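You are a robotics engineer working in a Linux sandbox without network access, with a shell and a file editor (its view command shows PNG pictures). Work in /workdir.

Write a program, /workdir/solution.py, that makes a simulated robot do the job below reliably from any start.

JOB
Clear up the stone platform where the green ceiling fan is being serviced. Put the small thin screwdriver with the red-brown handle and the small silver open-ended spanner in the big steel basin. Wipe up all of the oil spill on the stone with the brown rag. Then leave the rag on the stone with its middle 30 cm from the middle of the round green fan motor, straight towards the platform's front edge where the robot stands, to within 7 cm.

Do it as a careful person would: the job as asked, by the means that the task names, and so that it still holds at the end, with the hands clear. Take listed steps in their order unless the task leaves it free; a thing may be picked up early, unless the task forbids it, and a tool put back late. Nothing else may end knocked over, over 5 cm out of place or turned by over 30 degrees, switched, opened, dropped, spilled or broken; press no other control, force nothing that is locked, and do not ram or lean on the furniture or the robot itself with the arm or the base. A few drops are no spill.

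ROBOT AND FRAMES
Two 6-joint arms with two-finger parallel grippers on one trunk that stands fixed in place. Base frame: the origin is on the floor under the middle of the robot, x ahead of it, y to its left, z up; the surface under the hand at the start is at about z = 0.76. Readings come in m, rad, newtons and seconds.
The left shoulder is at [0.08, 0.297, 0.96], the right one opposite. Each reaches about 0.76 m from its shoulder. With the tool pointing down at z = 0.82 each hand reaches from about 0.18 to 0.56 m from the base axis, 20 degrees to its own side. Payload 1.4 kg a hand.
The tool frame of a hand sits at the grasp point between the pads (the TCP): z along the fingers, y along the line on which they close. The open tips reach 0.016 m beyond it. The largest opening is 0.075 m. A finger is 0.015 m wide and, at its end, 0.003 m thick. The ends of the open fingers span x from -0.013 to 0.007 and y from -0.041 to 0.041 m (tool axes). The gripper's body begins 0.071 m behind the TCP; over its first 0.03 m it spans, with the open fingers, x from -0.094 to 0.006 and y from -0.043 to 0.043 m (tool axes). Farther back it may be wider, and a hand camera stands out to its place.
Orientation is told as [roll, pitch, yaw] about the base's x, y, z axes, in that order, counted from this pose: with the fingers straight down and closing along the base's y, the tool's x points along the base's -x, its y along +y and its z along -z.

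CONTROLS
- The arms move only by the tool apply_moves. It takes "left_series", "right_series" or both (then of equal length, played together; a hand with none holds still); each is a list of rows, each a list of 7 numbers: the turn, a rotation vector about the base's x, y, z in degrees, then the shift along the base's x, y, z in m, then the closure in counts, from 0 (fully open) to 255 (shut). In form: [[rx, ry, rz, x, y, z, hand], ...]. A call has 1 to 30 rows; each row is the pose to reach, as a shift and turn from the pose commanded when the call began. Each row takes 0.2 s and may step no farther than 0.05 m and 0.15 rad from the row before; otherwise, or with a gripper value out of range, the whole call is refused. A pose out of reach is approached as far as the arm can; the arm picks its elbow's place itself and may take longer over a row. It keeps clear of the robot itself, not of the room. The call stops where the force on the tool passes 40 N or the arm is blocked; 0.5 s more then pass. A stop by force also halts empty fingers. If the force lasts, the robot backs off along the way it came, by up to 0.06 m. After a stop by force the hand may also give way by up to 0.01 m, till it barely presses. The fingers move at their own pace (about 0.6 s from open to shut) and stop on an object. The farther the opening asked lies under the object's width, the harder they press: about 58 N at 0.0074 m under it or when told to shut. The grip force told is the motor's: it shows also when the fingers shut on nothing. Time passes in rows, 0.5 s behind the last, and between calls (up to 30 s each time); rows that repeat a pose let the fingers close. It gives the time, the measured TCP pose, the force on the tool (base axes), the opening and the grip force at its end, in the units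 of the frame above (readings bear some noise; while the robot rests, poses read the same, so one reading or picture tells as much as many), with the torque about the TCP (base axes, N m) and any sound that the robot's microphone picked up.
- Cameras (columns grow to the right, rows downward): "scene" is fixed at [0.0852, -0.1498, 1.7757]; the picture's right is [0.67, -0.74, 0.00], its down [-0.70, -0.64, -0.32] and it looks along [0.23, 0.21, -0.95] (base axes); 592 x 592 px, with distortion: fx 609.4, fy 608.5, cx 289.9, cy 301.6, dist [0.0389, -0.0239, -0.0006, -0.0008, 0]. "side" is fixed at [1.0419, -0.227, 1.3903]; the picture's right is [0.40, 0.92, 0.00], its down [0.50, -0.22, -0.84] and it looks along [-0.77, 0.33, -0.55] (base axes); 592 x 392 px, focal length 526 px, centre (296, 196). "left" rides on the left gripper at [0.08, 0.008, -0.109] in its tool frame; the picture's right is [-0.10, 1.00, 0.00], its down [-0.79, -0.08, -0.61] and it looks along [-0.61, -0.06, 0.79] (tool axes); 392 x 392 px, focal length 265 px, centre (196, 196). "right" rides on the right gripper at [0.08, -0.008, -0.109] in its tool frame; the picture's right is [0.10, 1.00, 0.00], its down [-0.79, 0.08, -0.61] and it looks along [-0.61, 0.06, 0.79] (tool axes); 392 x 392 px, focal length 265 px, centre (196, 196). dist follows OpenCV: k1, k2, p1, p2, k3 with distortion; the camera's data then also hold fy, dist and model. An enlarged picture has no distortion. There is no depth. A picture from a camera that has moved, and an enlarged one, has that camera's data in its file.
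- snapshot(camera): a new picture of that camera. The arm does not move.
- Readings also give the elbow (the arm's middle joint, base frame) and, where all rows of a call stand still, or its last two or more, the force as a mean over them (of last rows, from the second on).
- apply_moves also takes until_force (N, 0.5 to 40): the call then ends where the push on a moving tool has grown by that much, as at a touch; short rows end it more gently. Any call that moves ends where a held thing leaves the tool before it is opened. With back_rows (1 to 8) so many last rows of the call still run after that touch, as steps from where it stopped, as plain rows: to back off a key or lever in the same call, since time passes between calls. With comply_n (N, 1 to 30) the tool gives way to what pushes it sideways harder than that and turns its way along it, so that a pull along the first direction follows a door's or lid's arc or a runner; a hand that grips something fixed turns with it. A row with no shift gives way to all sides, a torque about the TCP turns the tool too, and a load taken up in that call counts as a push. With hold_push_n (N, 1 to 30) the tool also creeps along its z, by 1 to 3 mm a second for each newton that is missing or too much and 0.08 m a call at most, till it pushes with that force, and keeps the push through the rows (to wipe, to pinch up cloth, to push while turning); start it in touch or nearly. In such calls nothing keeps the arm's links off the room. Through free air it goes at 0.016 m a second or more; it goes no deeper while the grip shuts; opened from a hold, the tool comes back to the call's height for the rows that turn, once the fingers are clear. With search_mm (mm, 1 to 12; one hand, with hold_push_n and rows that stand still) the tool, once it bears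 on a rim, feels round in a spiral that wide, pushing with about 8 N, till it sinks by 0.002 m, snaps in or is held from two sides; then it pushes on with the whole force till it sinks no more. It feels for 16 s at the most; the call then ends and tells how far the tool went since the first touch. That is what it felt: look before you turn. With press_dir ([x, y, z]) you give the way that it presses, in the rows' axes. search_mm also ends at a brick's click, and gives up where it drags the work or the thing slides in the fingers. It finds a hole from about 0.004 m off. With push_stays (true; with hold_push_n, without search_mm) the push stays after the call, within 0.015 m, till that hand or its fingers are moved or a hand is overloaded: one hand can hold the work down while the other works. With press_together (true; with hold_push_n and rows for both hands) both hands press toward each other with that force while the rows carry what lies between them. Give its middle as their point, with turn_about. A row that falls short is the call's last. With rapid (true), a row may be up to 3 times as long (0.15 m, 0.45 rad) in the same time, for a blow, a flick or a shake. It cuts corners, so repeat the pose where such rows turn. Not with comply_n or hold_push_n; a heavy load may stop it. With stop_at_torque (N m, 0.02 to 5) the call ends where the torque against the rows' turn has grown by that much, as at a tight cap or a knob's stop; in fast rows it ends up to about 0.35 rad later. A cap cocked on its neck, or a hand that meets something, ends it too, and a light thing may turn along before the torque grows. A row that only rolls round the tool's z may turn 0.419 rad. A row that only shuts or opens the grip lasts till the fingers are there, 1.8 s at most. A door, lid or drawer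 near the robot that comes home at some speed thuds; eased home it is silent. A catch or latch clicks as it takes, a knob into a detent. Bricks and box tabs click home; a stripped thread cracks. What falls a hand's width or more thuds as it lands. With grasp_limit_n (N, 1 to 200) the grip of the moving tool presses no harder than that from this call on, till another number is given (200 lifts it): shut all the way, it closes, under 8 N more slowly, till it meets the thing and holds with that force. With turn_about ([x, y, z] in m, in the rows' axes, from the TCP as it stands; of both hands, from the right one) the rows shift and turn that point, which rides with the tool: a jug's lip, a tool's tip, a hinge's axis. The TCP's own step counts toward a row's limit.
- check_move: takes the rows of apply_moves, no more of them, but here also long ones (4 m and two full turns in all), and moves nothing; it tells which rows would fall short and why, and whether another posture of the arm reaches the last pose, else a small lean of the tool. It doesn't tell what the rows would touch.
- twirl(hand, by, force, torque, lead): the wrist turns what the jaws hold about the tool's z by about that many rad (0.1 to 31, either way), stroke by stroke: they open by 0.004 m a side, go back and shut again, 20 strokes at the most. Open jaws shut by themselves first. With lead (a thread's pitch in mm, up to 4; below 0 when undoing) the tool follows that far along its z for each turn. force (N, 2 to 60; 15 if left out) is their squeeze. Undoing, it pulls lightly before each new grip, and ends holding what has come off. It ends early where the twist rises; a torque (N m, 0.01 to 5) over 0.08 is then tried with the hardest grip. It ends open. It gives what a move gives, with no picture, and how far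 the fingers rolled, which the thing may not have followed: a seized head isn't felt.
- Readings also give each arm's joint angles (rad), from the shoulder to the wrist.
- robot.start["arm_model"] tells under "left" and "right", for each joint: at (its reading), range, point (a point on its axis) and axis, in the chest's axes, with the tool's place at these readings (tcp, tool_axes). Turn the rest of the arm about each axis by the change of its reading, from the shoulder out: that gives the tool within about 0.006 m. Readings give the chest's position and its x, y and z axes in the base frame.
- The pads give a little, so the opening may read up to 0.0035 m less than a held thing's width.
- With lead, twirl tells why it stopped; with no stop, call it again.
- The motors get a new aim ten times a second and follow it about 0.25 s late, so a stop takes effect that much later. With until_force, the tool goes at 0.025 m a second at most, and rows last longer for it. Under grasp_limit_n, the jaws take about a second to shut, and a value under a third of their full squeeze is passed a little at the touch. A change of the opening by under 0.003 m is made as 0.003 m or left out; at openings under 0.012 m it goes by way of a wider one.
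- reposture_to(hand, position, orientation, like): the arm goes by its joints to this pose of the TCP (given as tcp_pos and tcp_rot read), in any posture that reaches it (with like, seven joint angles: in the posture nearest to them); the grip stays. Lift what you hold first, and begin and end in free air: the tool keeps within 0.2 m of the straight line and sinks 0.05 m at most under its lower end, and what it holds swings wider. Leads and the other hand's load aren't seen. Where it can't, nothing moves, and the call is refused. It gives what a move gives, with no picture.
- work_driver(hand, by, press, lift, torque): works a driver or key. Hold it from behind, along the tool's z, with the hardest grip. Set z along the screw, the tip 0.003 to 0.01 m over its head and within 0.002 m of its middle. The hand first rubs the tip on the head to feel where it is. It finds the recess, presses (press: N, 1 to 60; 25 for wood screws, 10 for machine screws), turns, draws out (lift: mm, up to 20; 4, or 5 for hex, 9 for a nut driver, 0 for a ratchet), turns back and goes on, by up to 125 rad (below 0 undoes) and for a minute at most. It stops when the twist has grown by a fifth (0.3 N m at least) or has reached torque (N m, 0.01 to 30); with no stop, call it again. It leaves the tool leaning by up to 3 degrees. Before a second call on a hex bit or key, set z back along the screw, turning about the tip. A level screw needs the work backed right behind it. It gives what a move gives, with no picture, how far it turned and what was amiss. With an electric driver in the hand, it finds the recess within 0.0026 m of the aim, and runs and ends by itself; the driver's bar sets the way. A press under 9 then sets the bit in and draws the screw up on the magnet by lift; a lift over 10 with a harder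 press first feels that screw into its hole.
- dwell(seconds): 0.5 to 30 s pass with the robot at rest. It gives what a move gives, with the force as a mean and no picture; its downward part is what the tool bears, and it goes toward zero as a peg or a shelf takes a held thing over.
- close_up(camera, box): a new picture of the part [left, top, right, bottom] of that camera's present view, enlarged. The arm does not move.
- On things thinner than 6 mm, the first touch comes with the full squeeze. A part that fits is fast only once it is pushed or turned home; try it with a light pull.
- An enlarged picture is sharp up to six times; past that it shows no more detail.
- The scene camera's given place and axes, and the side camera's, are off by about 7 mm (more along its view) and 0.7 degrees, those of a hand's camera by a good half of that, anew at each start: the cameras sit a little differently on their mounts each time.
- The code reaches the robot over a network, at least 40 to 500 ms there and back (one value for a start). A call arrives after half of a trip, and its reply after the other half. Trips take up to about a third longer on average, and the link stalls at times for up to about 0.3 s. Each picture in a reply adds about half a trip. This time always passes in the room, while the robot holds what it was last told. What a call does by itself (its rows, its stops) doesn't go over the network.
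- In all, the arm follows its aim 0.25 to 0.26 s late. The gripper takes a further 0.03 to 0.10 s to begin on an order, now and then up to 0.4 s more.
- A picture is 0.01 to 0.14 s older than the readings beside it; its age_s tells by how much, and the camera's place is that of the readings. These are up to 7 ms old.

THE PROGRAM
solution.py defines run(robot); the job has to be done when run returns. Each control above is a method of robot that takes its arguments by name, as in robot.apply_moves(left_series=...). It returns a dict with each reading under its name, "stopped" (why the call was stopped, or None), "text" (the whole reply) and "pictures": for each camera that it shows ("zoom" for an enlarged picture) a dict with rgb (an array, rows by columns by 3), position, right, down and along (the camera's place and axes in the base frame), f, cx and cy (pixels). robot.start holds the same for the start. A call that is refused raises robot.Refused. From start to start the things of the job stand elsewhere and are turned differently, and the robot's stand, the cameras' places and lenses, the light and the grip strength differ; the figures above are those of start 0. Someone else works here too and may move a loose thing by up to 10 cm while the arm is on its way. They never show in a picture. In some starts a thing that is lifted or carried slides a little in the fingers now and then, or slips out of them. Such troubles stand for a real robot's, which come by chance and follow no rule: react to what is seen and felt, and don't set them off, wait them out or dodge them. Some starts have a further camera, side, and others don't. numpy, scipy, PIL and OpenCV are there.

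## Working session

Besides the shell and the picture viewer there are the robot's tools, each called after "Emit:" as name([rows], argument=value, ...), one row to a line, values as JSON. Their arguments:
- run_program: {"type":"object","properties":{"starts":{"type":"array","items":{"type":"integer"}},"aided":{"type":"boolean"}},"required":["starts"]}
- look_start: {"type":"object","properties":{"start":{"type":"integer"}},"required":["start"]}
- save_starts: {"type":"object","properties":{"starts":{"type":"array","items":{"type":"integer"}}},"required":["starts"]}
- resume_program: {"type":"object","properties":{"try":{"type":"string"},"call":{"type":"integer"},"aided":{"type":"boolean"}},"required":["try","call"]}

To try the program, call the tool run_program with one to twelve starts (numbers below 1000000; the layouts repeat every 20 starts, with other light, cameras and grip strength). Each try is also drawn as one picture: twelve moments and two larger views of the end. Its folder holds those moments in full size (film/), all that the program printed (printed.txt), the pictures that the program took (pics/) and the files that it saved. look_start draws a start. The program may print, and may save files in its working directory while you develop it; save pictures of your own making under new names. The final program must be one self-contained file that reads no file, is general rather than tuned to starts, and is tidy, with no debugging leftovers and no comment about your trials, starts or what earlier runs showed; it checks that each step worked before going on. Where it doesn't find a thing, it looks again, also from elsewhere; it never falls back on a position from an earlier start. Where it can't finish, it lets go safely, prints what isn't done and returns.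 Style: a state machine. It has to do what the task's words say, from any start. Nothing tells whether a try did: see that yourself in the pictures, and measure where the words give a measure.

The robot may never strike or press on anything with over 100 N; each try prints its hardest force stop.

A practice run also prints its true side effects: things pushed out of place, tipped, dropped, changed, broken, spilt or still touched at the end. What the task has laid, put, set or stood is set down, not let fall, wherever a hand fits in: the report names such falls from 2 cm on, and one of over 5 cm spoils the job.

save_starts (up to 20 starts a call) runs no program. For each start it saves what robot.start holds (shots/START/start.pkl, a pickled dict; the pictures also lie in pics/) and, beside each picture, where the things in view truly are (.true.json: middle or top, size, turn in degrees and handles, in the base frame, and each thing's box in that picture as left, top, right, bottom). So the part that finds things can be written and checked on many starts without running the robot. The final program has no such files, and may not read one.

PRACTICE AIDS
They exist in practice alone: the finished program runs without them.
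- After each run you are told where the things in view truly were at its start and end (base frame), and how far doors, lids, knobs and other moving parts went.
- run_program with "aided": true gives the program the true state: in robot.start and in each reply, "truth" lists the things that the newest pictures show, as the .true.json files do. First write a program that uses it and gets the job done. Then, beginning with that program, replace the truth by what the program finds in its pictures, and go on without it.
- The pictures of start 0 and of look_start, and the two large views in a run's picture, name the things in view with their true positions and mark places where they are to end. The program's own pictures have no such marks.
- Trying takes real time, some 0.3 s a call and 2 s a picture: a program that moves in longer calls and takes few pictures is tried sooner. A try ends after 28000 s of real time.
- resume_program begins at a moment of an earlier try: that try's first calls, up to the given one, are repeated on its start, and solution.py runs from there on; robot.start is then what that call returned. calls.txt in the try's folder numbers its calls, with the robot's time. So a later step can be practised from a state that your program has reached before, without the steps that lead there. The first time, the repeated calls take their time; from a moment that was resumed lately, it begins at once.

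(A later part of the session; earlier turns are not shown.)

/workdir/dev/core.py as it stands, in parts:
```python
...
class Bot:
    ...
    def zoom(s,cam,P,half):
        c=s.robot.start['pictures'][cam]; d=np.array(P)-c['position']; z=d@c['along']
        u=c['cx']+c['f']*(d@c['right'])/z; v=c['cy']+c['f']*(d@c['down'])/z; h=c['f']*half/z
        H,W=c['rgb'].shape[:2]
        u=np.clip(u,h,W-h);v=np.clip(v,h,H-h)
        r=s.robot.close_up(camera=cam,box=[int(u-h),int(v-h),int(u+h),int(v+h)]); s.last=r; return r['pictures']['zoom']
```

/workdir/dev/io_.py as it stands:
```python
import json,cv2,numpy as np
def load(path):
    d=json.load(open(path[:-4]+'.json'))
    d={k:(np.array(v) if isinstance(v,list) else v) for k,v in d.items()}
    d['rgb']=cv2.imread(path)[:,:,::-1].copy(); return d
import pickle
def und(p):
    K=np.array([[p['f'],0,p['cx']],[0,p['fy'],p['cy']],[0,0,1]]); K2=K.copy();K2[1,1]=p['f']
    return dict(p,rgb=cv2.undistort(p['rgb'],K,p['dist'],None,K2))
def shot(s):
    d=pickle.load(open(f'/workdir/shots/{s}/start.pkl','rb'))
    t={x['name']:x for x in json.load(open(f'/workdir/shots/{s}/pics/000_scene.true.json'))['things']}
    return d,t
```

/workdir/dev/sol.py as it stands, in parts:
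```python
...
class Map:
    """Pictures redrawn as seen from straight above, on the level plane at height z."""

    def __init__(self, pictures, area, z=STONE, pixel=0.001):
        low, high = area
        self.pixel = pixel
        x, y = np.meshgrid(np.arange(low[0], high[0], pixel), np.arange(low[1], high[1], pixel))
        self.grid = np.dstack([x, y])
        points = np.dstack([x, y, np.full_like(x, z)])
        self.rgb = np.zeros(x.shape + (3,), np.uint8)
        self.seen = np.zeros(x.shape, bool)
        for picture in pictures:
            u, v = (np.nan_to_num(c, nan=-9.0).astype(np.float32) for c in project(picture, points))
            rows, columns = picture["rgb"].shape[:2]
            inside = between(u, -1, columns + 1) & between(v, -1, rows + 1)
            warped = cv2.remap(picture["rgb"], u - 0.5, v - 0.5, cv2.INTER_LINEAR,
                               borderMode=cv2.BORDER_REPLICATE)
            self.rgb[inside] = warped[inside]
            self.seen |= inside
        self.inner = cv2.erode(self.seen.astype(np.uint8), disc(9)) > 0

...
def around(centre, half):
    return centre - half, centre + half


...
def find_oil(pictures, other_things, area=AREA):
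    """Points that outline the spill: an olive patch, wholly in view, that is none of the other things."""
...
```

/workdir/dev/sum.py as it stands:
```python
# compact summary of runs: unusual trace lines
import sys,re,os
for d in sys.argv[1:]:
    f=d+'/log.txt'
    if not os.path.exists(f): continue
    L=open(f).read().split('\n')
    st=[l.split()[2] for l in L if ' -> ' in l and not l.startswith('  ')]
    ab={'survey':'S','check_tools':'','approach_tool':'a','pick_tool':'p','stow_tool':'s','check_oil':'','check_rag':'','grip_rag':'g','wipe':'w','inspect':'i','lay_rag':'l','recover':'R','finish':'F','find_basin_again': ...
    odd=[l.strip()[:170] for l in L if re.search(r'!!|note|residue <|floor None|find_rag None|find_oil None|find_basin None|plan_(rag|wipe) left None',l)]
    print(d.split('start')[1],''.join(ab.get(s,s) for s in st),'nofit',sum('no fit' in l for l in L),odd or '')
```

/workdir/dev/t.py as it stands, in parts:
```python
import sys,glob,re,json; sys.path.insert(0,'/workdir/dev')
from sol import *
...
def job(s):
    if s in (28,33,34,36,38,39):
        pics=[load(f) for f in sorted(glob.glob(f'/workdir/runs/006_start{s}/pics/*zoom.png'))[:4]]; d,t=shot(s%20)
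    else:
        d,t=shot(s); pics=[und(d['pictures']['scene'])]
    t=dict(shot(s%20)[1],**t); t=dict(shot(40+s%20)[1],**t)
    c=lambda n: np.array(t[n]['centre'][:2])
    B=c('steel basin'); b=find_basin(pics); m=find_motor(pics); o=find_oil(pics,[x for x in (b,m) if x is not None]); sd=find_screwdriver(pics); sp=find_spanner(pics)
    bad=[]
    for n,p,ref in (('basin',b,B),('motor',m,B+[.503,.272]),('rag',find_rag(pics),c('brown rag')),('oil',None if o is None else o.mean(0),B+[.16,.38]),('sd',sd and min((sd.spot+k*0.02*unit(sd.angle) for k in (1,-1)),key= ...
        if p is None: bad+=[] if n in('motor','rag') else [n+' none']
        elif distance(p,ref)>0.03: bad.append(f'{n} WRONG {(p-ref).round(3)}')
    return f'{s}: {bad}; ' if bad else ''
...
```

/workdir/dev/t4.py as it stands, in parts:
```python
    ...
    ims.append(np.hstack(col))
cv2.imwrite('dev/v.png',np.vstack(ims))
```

```bash
cd /workdir && python3 dev/sum.py runs/011* | cut -c1-200; grep -n "" runs/011_start112/log.txt | sed -n '25,75p' | cut -c1-150; echo ...; grep -n "" runs/011_start112/log.txt | awk '/find_oil/{f=1} f' | head -50 | cut -c1-170
```

```text
100 SapRSapsSapsSgRSgwilSF nofit 2 ["note [0.36, 0.112, 0.907] ['heard: thud, thud']", "!! stow_tool Interrupted('harness drop stow:0.45')", "!! rub Interrupted('harness drop wipe_rub')", "!! wipe Int
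106 SapapsSaRSapRSaaaaaaaaaSgRSgwilSF nofit 2 ["!! play Interrupted('stopped in row 2 (left hand): the force on the tool passed its limit at 40 N (the readings are from after the stop); the commanded 
112 SapsSapRSapRSapRSapRSapRSapRSapRSapRSapRSapRSaSgRSgRSgRSgRSgRSgRSgRSgRSgRSgRSgglSF nofit 1 ["!! play Interrupted('stopped in row 30 (left hand): the arm was blocked; the commanded pose is now the 
114 SapRSapsSgwRSgwilSF nofit 1 ["!! stow_tool Interrupted('harness drop stow:0.7')", "!! inspect Interrupted('harness drop inspect:0.9')"]
25:      no fit
26:      look left shift [ 3. 19. -4.] twist [-0.4  2.3 -3. ]
27:    find_basin_floor [0.438, -0.018]
28:      press left tips [0.448, -0.036, 0.766] F [0.1, -0.1, 4.6] w 0.0086
29:      grip left tips [0.451, -0.042, 0.767] F [-1.2, 0.2, 4.4] w 0.0246
30:53.7 cpu4 stow_tool -> survey
31:    find_basin [0.442, -0.016]
32:59.9 cpu6 survey -> check_tools
33:    find_screwdriver Tool([0.446, -0.035],30)
34:    find_spanner Tool([0.535, 0.231],146)
35:59.9 cpu7 check_tools -> approach_tool
36:    plan_pick left St(c84 [0.535, 0.231] h326 t4 l20 a0.000)
37:    plan_stow left St(c45 [0.437, 0.003] h15 t8 l0 a-0.000)
38:    plan_pick right None
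39:      look left shift [ 1. 14. -2.] twist [-0.8  3.3 -3. ]
40:      look left shift [ 1. 13. -2.] twist [-0.8  3.3 -3.2]
41:    find_spanner Tool([0.535, 0.231],147)
42:    plan_pick left St(c84 [0.535, 0.231] h327 t4 l20 a0.000)
43:    plan_stow left St(c42 [0.437, 0.003] h15 t8 l0 a-0.000)
44:71.0 cpu8 approach_tool -> pick_tool
45:      look left shift [ 1. 14. -1.] twist [-1.   3.3 -3.2]
46:    find_spanner Tool([0.536, 0.232],147)
47:      press left tips [0.535, 0.232, 0.769] F [-6.3, 1.5, 4.8] w 0.0356
48:      grip left tips [0.541, 0.23, 0.767] F [-2.4, 0.7, 3.2] w 0.0197
49:      press left tips [0.541, 0.23, 0.766] F [-3.9, -0.1, 5.4] w 0.0194
50:      grip left tips [0.543, 0.231, 0.766] F [-2.6, -0.2, 3.7] w 0.0
51:      grip left tips [0.548, 0.236, 0.77] F [-0.3, -0.2, 5.6] w 0.0359
52:86.3 cpu9 pick_tool -> recover
53:86.3 cpu9 recover -> survey
54:    find_basin [0.442, -0.016]
55:90.0 cpu10 survey -> check_tools
56:    find_screwdriver Tool([0.446, -0.035],30)
57:    find_spanner Tool([0.541, 0.24],149)
58:90.0 cpu11 check_tools -> approach_tool
59:    plan_pick left St(c114 [0.541, 0.24] h329 t4 l20 a0.000)
60:    plan_stow left St(c43 [0.437, 0.003] h15 t8 l0 a-0.000)
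61:    plan_pick right None
62:      look left shift [ 1. 14. -2.] twist [-0.9  3.3 -3. ]
63:      look left shift [ 1. 14. -2.] twist [-0.9  3.3 -3. ]
64:    find_spanner Tool([0.542, 0.24],149)
65:    plan_pick left St(c114 [0.542, 0.24] h329 t4 l20 a0.000)
66:    plan_stow left St(c43 [0.437, 0.003] h15 t8 l0 a-0.000)
67:101.8 cpu12 approach_tool -> pick_tool
68:      look left shift [ 1. 13. -1.] twist [-1.   3.3 -3.2]
69:    find_spanner Tool([0.542, 0.24],149)
70:      press left tips [0.54, 0.241, 0.769] F [-5.3, 0.6, 5.5] w 0.0359
71:      grip left tips [0.547, 0.239, 0.767] F [-2.4, 0.8, 4.1] w 0.02
72:      press left tips [0.547, 0.239, 0.766] F [-5.3, 0.8, 5.6] w 0.02
73:      grip left tips [0.549, 0.237, 0.766] F [-4.4, 0.2, 5.0] w 0.0
74:      grip left tips [0.554, 0.242, 0.77] F [-2.0, 0.0, 6.5] w 0.0359
75:118.8 cpu13 pick_tool -> recover
...
275:    find_oil <176 pts [0.562 0.366] [0.638 0.406]>
276:    find_rag [0.763, 0.164]
277:374.0 cpu50 check_oil -> grip_rag
278:    plan_rag left St(c59 [0.719, 0.173] h-11 t44 l0 a-0.045)
279:    plan_wipe left St(c25 [0.6, 0.386] h9 t32 l0 a0.000)
280:    plan_rag right None
281:    plan_wipe right None
282:    plan_rag left St(c59 [0.719, 0.173] h-11 t44 l0 a-0.045)
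283:      look left shift [-0. 16. -4.] twist [ 1.5  1.8 -3.8]
284:    plan_rag left St(c61 [0.714, 0.174] h-11 t44 l0 a-0.050)
285:      look left shift [-1. 16. -4.] twist [ 1.4  1.7 -3.9]
286:      press left tips [0.721, 0.175, 0.769] F [-11.8, 2.3, 5.6] w 0.0751
287:      grip left tips [0.724, 0.173, 0.77] F [-2.9, 0.3, 2.4] w 0.0035
288:399.9 cpu51 grip_rag -> wipe
289:    plan_wipe left St(c26 [0.6, 0.386] h9 t36 l0 a0.000)
290:      press left tips [0.607, 0.388, 0.767] F [-4.8, -0.9, 5.7] w 0.0032
291:  !! play Interrupted('stopped in row 30 (left hand): the arm was blocked; the commanded pose is now the measured one')
292:  !! rub Interrupted('stopped in row 30 (left hand): the arm was blocked; the commanded pose is now the measured one')
293:  !! wipe Interrupted('stopped in row 30 (left hand): the arm was blocked; the commanded pose is now the measured one')
294:      press left tips [0.721, 0.173, 0.772] F [-1.7, 1.1, 3.3] w 0.0032
295:      grip left tips [0.722, 0.172, 0.77] F [-4.5, 1.9, 2.9] w 0.0362
296:442.7 cpu51 recover -> survey
297:    find_basin [0.442, -0.016]
298:447.4 cpu52 survey -> check_tools
299:    find_screwdriver Tool([0.446, -0.035],30)
300:447.4 cpu52 check_tools -> check_oil
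301:    find_motor [0.948, 0.254]
302:    find_rag [0.71, 0.199]
303:447.4 cpu53 check_oil -> grip_rag
304:    plan_rag left St(c30 [0.71, 0.199] h-9 t44 l0 a0.000)
305:    plan_wipe left St(c26 [0.6, 0.386] h9 t36 l0 a0.000)
306:    plan_rag right None
307:    plan_wipe right None
308:    plan_rag left St(c30 [0.71, 0.199] h-9 t44 l0 a0.000)
309:      look left shift [-1. 15. -4.] twist [ 1.4  1.7 -3.8]
310:    plan_rag left St(c30 [0.71, 0.199] h-9 t44 l0 a0.000)
311:      look left shift [-1. 15. -4.] twist [ 1.3  1.8 -3.9]
312:      press left tips [0.717, 0.198, 0.77] F [-3.6, 1.1, 3.5] w 0.0751
313:      grip left tips [0.719, 0.197, 0.771] F [-5.9, 0.0, 3.0] w 0.0051
314:470.5 cpu53 grip_rag -> wipe
315:    plan_wipe left St(c26 [0.6, 0.386] h9 t36 l0 a0.000)
316:      press left tips [0.608, 0.386, 0.767] F [-2.7, -0.2, 4.7] w 0.0051
317:  !! play Interrupted('stopped in row 30 (left hand): the arm was blocked; the commanded pose is now the measured one')
318:  !! rub Interrupted('stopped in row 30 (left hand): the arm was blocked; the commanded pose is now the measured one')
319:  !! wipe Interrupted('stopped in row 30 (left hand): the arm was blocked; the commanded pose is now the measured one')
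320:      press left tips [0.714, 0.197, 0.77] F [-7.1, 1.5, 4.8] w 0.0051
321:      grip left tips [0.716, 0.197, 0.77] F [-5.4, 0.1, 3.3] w 0.0359
322:509.8 cpu53 recover -> survey
323:    find_basin [0.442, -0.016]
324:514.5 cpu55 survey -> check_tools
```

```bash
cd /workdir && grep -n "" runs/011_start106/log.txt | sed -n '28,70p' | cut -c1-150; grep -n "" runs/010_start92/log.txt | sed -n '64,86p' | cut -c1-150
```

```text
28:      press left tips [0.557, 0.45, 0.766] F [-4.4, -0.7, 4.1] w 0.0359
29:      grip left tips [0.557, 0.45, 0.766] F [-4.8, -0.2, 3.9] w 0.02
30:      press left tips [0.557, 0.451, 0.765] F [-4.1, -1.0, 5.5] w 0.02
31:      grip left tips [0.559, 0.451, 0.766] F [-2.2, -0.2, 5.7] w 0.0083
32:39.0 cpu6 pick_tool -> stow_tool
33:    plan_stow left St(c26 [0.398, -0.014] h-45 t8 l0 a-0.000)
34:      look left shift [ 9. 26. -1.] twist [1.3 2.6 1.2]
35:    find_basin_floor [0.4, -0.016]
36:      no fit
37:      look left shift [ 9. 26. -1.] twist [1.3 2.6 1.2]
38:    find_basin_floor [0.4, -0.018]
39:      press left tips [0.399, -0.019, 0.771] F [-1.3, 1.9, 5.2] w 0.0083
40:      grip left tips [0.399, -0.019, 0.772] F [-0.8, 1.2, 0.5] w 0.0242
41:54.7 cpu6 stow_tool -> survey
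42:    find_basin [0.398, -0.014]
43:59.5 cpu8 survey -> check_tools
44:    find_screwdriver Tool([0.396, -0.012],134)
45:    find_spanner Tool([0.469, 0.177],50)
46:59.5 cpu9 check_tools -> approach_tool
47:    plan_pick left St(c60 [0.469, 0.177] h50 t0 l-15 a0.000)
48:    plan_stow left St(c39 [0.388, -0.031] h-30 t8 l-8 a-0.000)
49:    plan_pick right St(c170 [0.463, 0.17] h50 t32 l15 a-0.009)
50:    plan_stow right St(c53 [0.406, 0.007] h-45 t20 l16 a-0.009)
51:      look left shift [ 4. 21.  3.] twist [-1.   2.4  0.9]
52:      look left shift [ 4. 22.  3.] twist [-1.1  2.4  1. ]
53:    find_spanner Tool([0.469, 0.177],50)
54:    plan_pick left St(c60 [0.469, 0.177] h50 t0 l-15 a0.000)
55:    plan_stow left St(c41 [0.393, -0.033] h-15 t8 l-8 a-0.000)
56:69.2 cpu10 approach_tool -> pick_tool
57:      look left shift [ 4. 23.  2.] twist [-1.   2.4  0.9]
58:    find_spanner None
59:  !! play Interrupted('stopped in row 2 (left hand): the force on the tool passed its limit at 40 N (the readings are from after the stop); the com
60:  !! pick_tool Interrupted('stopped in row 2 (left hand): the force on the tool passed its limit at 40 N (the readings are from after the stop); th
61:73.7 cpu11 recover -> survey
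62:    find_basin [0.398, -0.014]
63:78.5 cpu12 survey -> check_tools
64:    find_screwdriver Tool([0.396, -0.012],134)
65:    find_spanner Tool([0.469, 0.177],50)
66:78.5 cpu13 check_tools -> approach_tool
67:    plan_pick left St(c90 [0.469, 0.177] h50 t0 l-15 a0.000)
68:    plan_stow left St(c41 [0.398, -0.034] h0 t8 l-8 a-0.000)
69:    plan_pick right St(c170 [0.463, 0.17] h50 t32 l15 a-0.009)
70:    plan_stow right St(c53 [0.406, 0.007] h-45 t20 l16 a-0.009)
64:105.8 cpu11 check_tools -> check_oil
65:    find_motor [0.94, 0.232]
66:    find_oil <494 pts [0.562 0.294] [0.616 0.368]>
67:    find_rag [0.757, 0.139]
68:105.8 cpu12 check_oil -> grip_rag
69:    plan_rag left St(c62 [0.708, 0.15] h-13 t44 l0 a-0.050)
70:    plan_wipe left St(c22 [0.589, 0.331] h3 t32 l0 a0.000)
71:    plan_rag right None
72:    plan_wipe right None
73:    plan_rag left St(c62 [0.708, 0.15] h-13 t44 l0 a-0.050)
74:      look left shift [-11. -15.  -2.] twist [ 0.7  2.  -3.3]
75:    plan_rag left St(c63 [0.708, 0.15] h-13 t44 l0 a-0.050)
76:      look left shift [-10. -14.  -2.] twist [ 0.8  2.  -3.3]
77:      press left tips [0.717, 0.147, 0.773] F [0.6, 0.2, 3.3] w 0.075
78:      grip left tips [0.72, 0.145, 0.773] F [-3.1, 0.0, 3.4] w 0.0037
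79:131.6 cpu12 grip_rag -> wipe
80:    plan_wipe left St(c22 [0.589, 0.331] h3 t32 l0 a0.000)
81:      press left tips [0.594, 0.334, 0.77] F [-2.8, 0.2, 5.5] w 0.0035
82:      rub left tips [0.648, 0.358, 0.77] F [5.2, 4.1, 6.5] w 0.0035
83:178.0 cpu12 wipe -> inspect
84:    find_residue []
85:180.7 cpu12 inspect -> lay_rag
86:    plan_rag left St(c14 [0.64, 0.232] h-7 t28 l0 a0.000)
```

View /workdir/runs/011_start112/film.png

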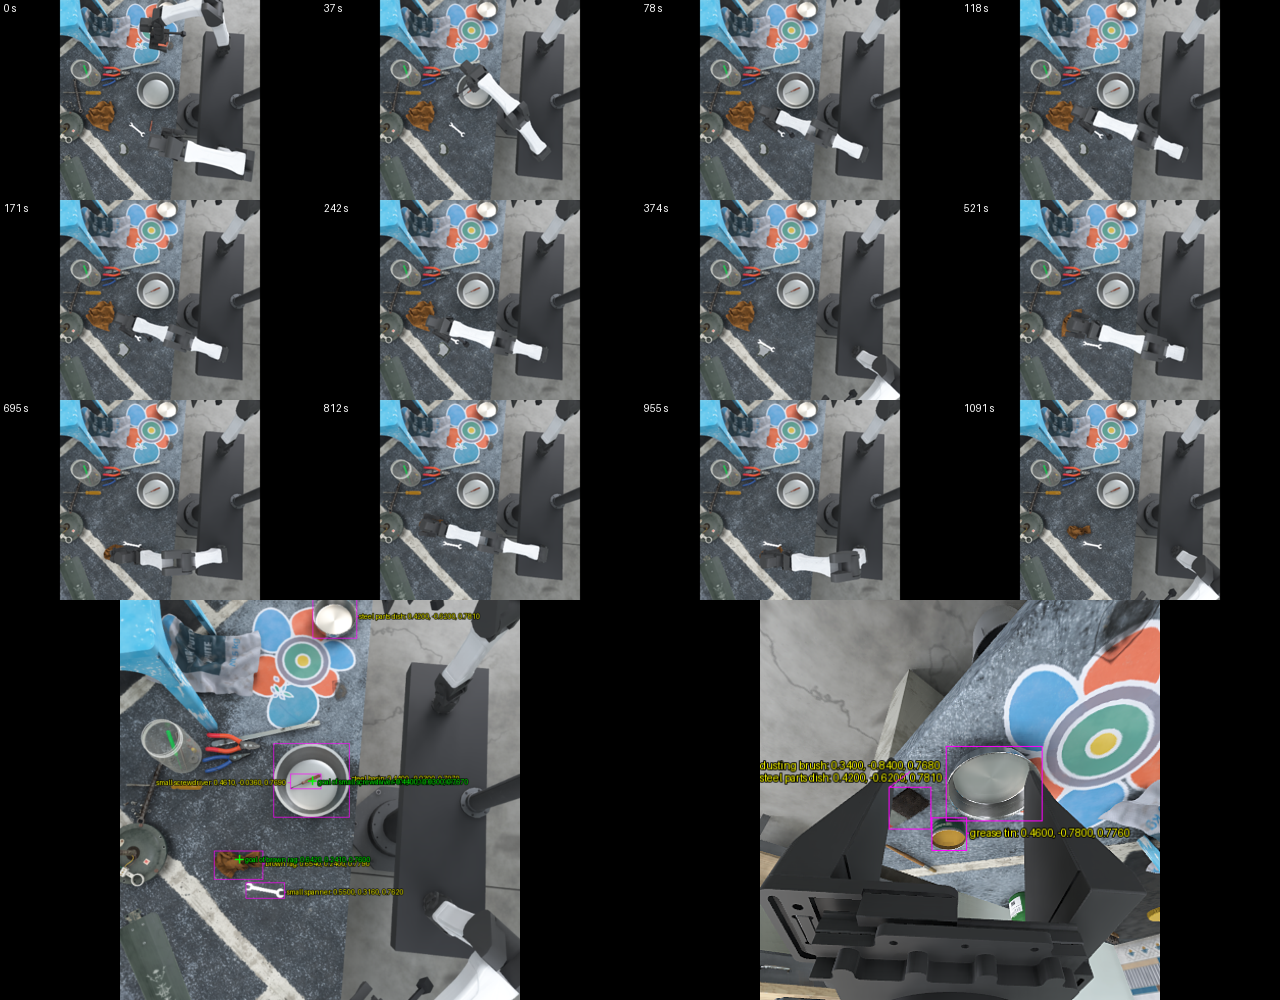

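```bash
cd /workdir && head -5 runs/010_start92/calls.txt | cut -c1-300; grep -n "hold_push" runs/010_start92/calls.txt | tail -8 | cut -c1-300; for d in runs/010_start* runs/011_start1{00,06,14}; do echo $d $(grep -A3 "plan_wipe left St" $d/log.txt | grep -B2 "rub left" | sed 's/ \+/ /g; s/F \[[^]]*\]//; s/w 0.*//'); done
```

```text
1 2.2 s apply_moves
2 3.1 s apply_moves
3 5.6 s apply_moves
4 5.8 s close_up
5 6.1 s close_up
runs/010_start62 plan_wipe left St(c2 [0.444, 0.183] h-17 t8 l0 a0.000) press left tips [0.447, 0.183, 0.764] rub left tips [0.483, 0.159, 0.761]
runs/010_start81 plan_wipe left St(c2 [0.457, 0.252] h-7 t8 l0 a0.000) press left tips [0.46, 0.251, 0.76] rub left tips [0.495, 0.263, 0.758]
runs/010_start83 plan_wipe left St(c14 [0.556, 0.258] h-5 t24 l0 a0.000) press left tips [0.561, 0.259, 0.767] rub left tips [0.614, 0.275, 0.766]
runs/010_start84
runs/010_start85 plan_wipe left St(c2 [0.455, 0.25] h-7 t8 l0 a0.000) press left tips [0.459, 0.25, 0.761] rub left tips [0.499, 0.225, 0.755]
runs/010_start86 plan_wipe left St(c14 [0.561, 0.367] h8 t24 l0 a0.000) press left tips [0.566, 0.367, 0.761] rub left tips [0.621, 0.353, 0.759]
runs/010_start87 plan_wipe left St(c10 [0.554, 0.354] h6 t20 l0 a0.000) press left tips [0.557, 0.355, 0.761] rub left tips [0.604, 0.376, 0.763]
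runs/010_start89 plan_wipe left St(c11 [0.552, 0.302] h0 t20 l0 a0.000) press left tips [0.56, 0.302, 0.763] rub left tips [0.605, 0.323, 0.762]
runs/010_start90 plan_wipe left St(c10 [0.547, 0.346] h5 t20 l0 a0.000) press left tips [0.55, 0.347, 0.764] rub left tips [0.599, 0.37, 0.761]
runs/010_start92 plan_wipe left St(c22 [0.589, 0.331] h3 t32 l0 a0.000) press left tips [0.594, 0.334, 0.77] rub left tips [0.648, 0.358, 0.77]
runs/010_start95 plan_wipe left St(c2 [0.431, 0.194] h-16 t8 l0 a0.000) press left tips [0.432, 0.194, 0.757] rub left tips [0.469, 0.201, 0.752]
runs/010_start96 plan_wipe left St(c10 [0.563, 0.313] h1 t20 l0 a0.000) press left tips [0.565, 0.312, 0.766] rub left tips [0.616, 0.334, 0.766]
runs/011_start100 plan_wipe left St(c2 [0.439, 0.316] h2 t8 l0 a0.000) press left tips [0.442, 0.317, 0.764] rub left tips [0.486, 0.294, 0.761]
runs/011_start106 plan_wipe left St(c18 [0.556, 0.396] h11 t24 l0 a0.000) press left tips [0.562, 0.395, 0.769] rub left tips [0.625, 0.375, 0.769]
runs/011_start114 plan_wipe left St(c3 [0.505, 0.26] h-5 t12 l0 a0.000) press left tips [0.507, 0.26, 0.76] rub left tips [0.551, 0.238, 0.758] -- plan_wipe left St(c6 [0.505, 0.26] h-5 t16 l0 a0.000) press left tips [0.508, 0.259, 0.761] rub left tips [0.556, 0.239, 0.761]
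```

```bash
cd /workdir && grep -n "" runs/011_start106/log.txt | sed -n '70,112p' | cut -c1-120; ls runs/011_start106/pics | grep png | grep -v zoom | head -20
```

```text
70:    plan_stow right St(c53 [0.406, 0.007] h-45 t20 l16 a-0.009)
71:      look left shift [ 4. 21.  3.] twist [-1.   2.4  0.9]
72:      look left shift [ 3. 20.  3.] twist [-1.   2.4  0.7]
73:    find_spanner Tool([0.47, 0.178],50)
74:    plan_pick left St(c90 [0.47, 0.178] h50 t0 l-15 a0.000)
75:    plan_stow left St(c41 [0.393, -0.033] h-15 t8 l-8 a-0.000)
76:88.0 cpu14 approach_tool -> pick_tool
77:      look left shift [ 4. 23.  2.] twist [-1.   2.5  1. ]
78:    find_spanner Tool([0.47, 0.177],50)
79:      press left tips [0.47, 0.176, 0.768] F [-5.3, 2.2, 5.5] w 0.0364
80:      grip left tips [0.47, 0.176, 0.766] F [-4.6, 1.9, 4.6] w 0.0205
81:      press left tips [0.47, 0.176, 0.766] F [-5.8, 1.2, 6.3] w 0.0205
82:      grip left tips [0.476, 0.173, 0.767] F [-2.0, 0.9, 4.6] w 0.0
83:      grip left tips [0.482, 0.169, 0.772] F [0.4, -0.3, 0.4] w 0.0359
84:103.7 cpu15 pick_tool -> recover
85:103.7 cpu15 recover -> survey
86:    find_basin [0.398, -0.014]
87:107.0 cpu16 survey -> check_tools
88:    find_screwdriver Tool([0.396, -0.012],134)
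89:    find_spanner Tool([0.477, 0.169],49)
90:107.0 cpu17 check_tools -> approach_tool
91:    plan_pick left St(c118 [0.489, 0.183] h229 t4 l15 a-0.018)
92:    plan_stow left St(c8 [0.422, -0.002] h-105 t4 l8 a-0.018)
93:    plan_pick right St(c172 [0.483, 0.176] h49 t36 l15 a0.009)
94:    plan_stow right St(c78 [0.418, -0.005] h90 t28 l8 a0.009)
95:      look left shift [ 7. 23. -0.] twist [-0.5  2.4  1.1]
96:      look left shift [ 7. 23.  0.] twist [-0.5  2.4  1. ]
97:    find_spanner Tool([0.477, 0.168],49)
98:    plan_pick left St(c120 [0.477, 0.168] h49 t0 l-15 a0.000)
99:    plan_stow left St(c41 [0.393, -0.033] h-15 t8 l-8 a-0.000)
100:119.4 cpu19 approach_tool -> approach_tool
101:    plan_pick left St(c120 [0.477, 0.168] h49 t0 l-15 a0.000)
102:    plan_stow left St(c41 [0.393, -0.033] h-15 t8 l-8 a-0.000)
103:    plan_pick right None
104:      look left shift [ 3. 19.  3.] twist [-0.9  2.4  0.6]
105:      look left shift [ 3. 20.  3.] twist [-1.   2.4  0.6]
106:    find_spanner Tool([0.478, 0.169],49)
107:    plan_pick left St(c118 [0.49, 0.183] h229 t4 l15 a-0.018)
108:    plan_stow left St(c8 [0.422, -0.002] h-105 t4 l8 a-0.018)
109:130.9 cpu20 approach_tool -> approach_tool
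110:    plan_pick left St(c118 [0.49, 0.183] h229 t4 l15 a-0.018)
111:    plan_stow left St(c8 [0.422, -0.002] h-105 t4 l8 a-0.018)
112:    plan_pick right St(c172 [0.484, 0.176] h49 t36 l15 a0.009)
000_left.png
000_right.png
000_scene.png
000_side.png
012_left.png
015_left.png
020_left.png
026_left.png
029_left.png
033_left.png
045_left.png
048_left.png
066_left.png
069_left.png
073_left.png
085_left.png
088_left.png
093_left.png
114_left.png
117_left.png
```

```bash
cd /workdir && cat > dev/t13.py <<'EOF'
import sys,glob,os; sys.path.insert(0,'/workdir/dev')
from sol import *
from io_ import *
ims=[]
for s in list(range(20))+list(range(40,60)):
    d,t=shot(s); t=dict(shot(40+s%20)[1],**shot(s%20)[1]); B=np.array(t['steel basin']['centre'][:2])
    v=Map([und(d['pictures']['scene'])],around(B+[.16,.38],.075)); im=v.rgb[:150,:150,::-1].copy(); cv2.putText(im,str(s),(2,12),0,.4,(0,255,255)); ims.append(im)
for d in sorted(glob.glob('runs/011*')+glob.glob('runs/009*')):
    s=int(d.split('start')[1]); t=dict(shot(40+s%20)[1],**shot(s%20)[1]); B=np.array(t['steel basin']['centre'][:2])
    v=Map([load(f) for f in sorted(glob.glob(d+'/pics/*zoom.png'))[:4]],around(B+[.16,.38],.075)); im=v.rgb[:150,:150,::-1].copy(); cv2.putText(im,str(s),(2,12),0,.4,(0,255,255)); ims.append(im)
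cv2.imwrite('dev/v.png',np.vstack([np.hstack(ims[i:i+10]) for i in range(0,50,10)]))
EOF
python3 dev/t13.py
```

```text
(no output)
```

View /workdir/dev/v.png

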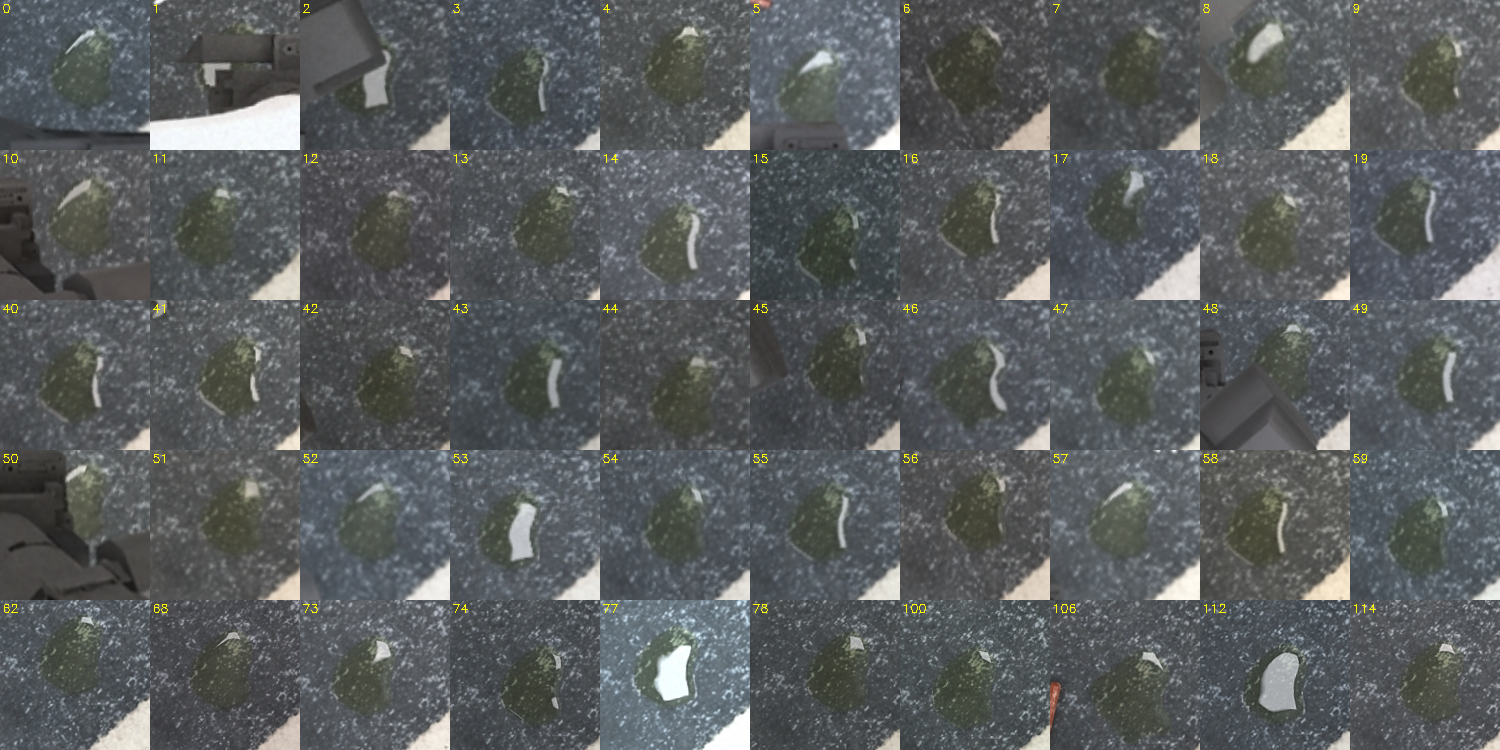

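```bash
cd /workdir && cat > dev/t14.py <<'EOF'
import sys,glob,os; sys.path.insert(0,'/workdir/dev')
from sol import *
from io_ import *
ims=[]
for d in ['runs/011_start112','runs/009_start77','runs/010_start84','runs/010_start92','runs/010_start89','runs/010_start87','runs/011_start106']:
    s=int(d.split('start')[1]); t=dict(shot(40+s%20)[1],**shot(s%20)[1]); B=np.array(t['steel basin']['centre'][:2])
    P=[load(f) for f in sorted(glob.glob(d+'/pics/*zoom.png'))[:4]]; A=around(B+[.16,.38],.075)
    v=Map(P,A,pixel=.0006); im=v.rgb[:250,:250,::-1].copy(); o=find_oil(P,[B]); 
    if o is not None:
        print(s,len(o),np.ptp(o,axis=0))
        for p in o: cv2.circle(im,tuple(((p-A[0])/.0006).astype(int).tolist()),0,(0,0,255),-1)
    ims.append(im)
cv2.imwrite('dev/v.png',np.hstack(ims))
EOF
python3 dev/t14.py
```

```text
112 351 [0.058 0.074]
77 493 [0.058 0.076]
84 631 [0.06  0.076]
92 502 [0.054 0.074]
89 781 [0.056 0.076]
87 838 [0.06  0.076]
106 1148 [0.074 0.086]
```

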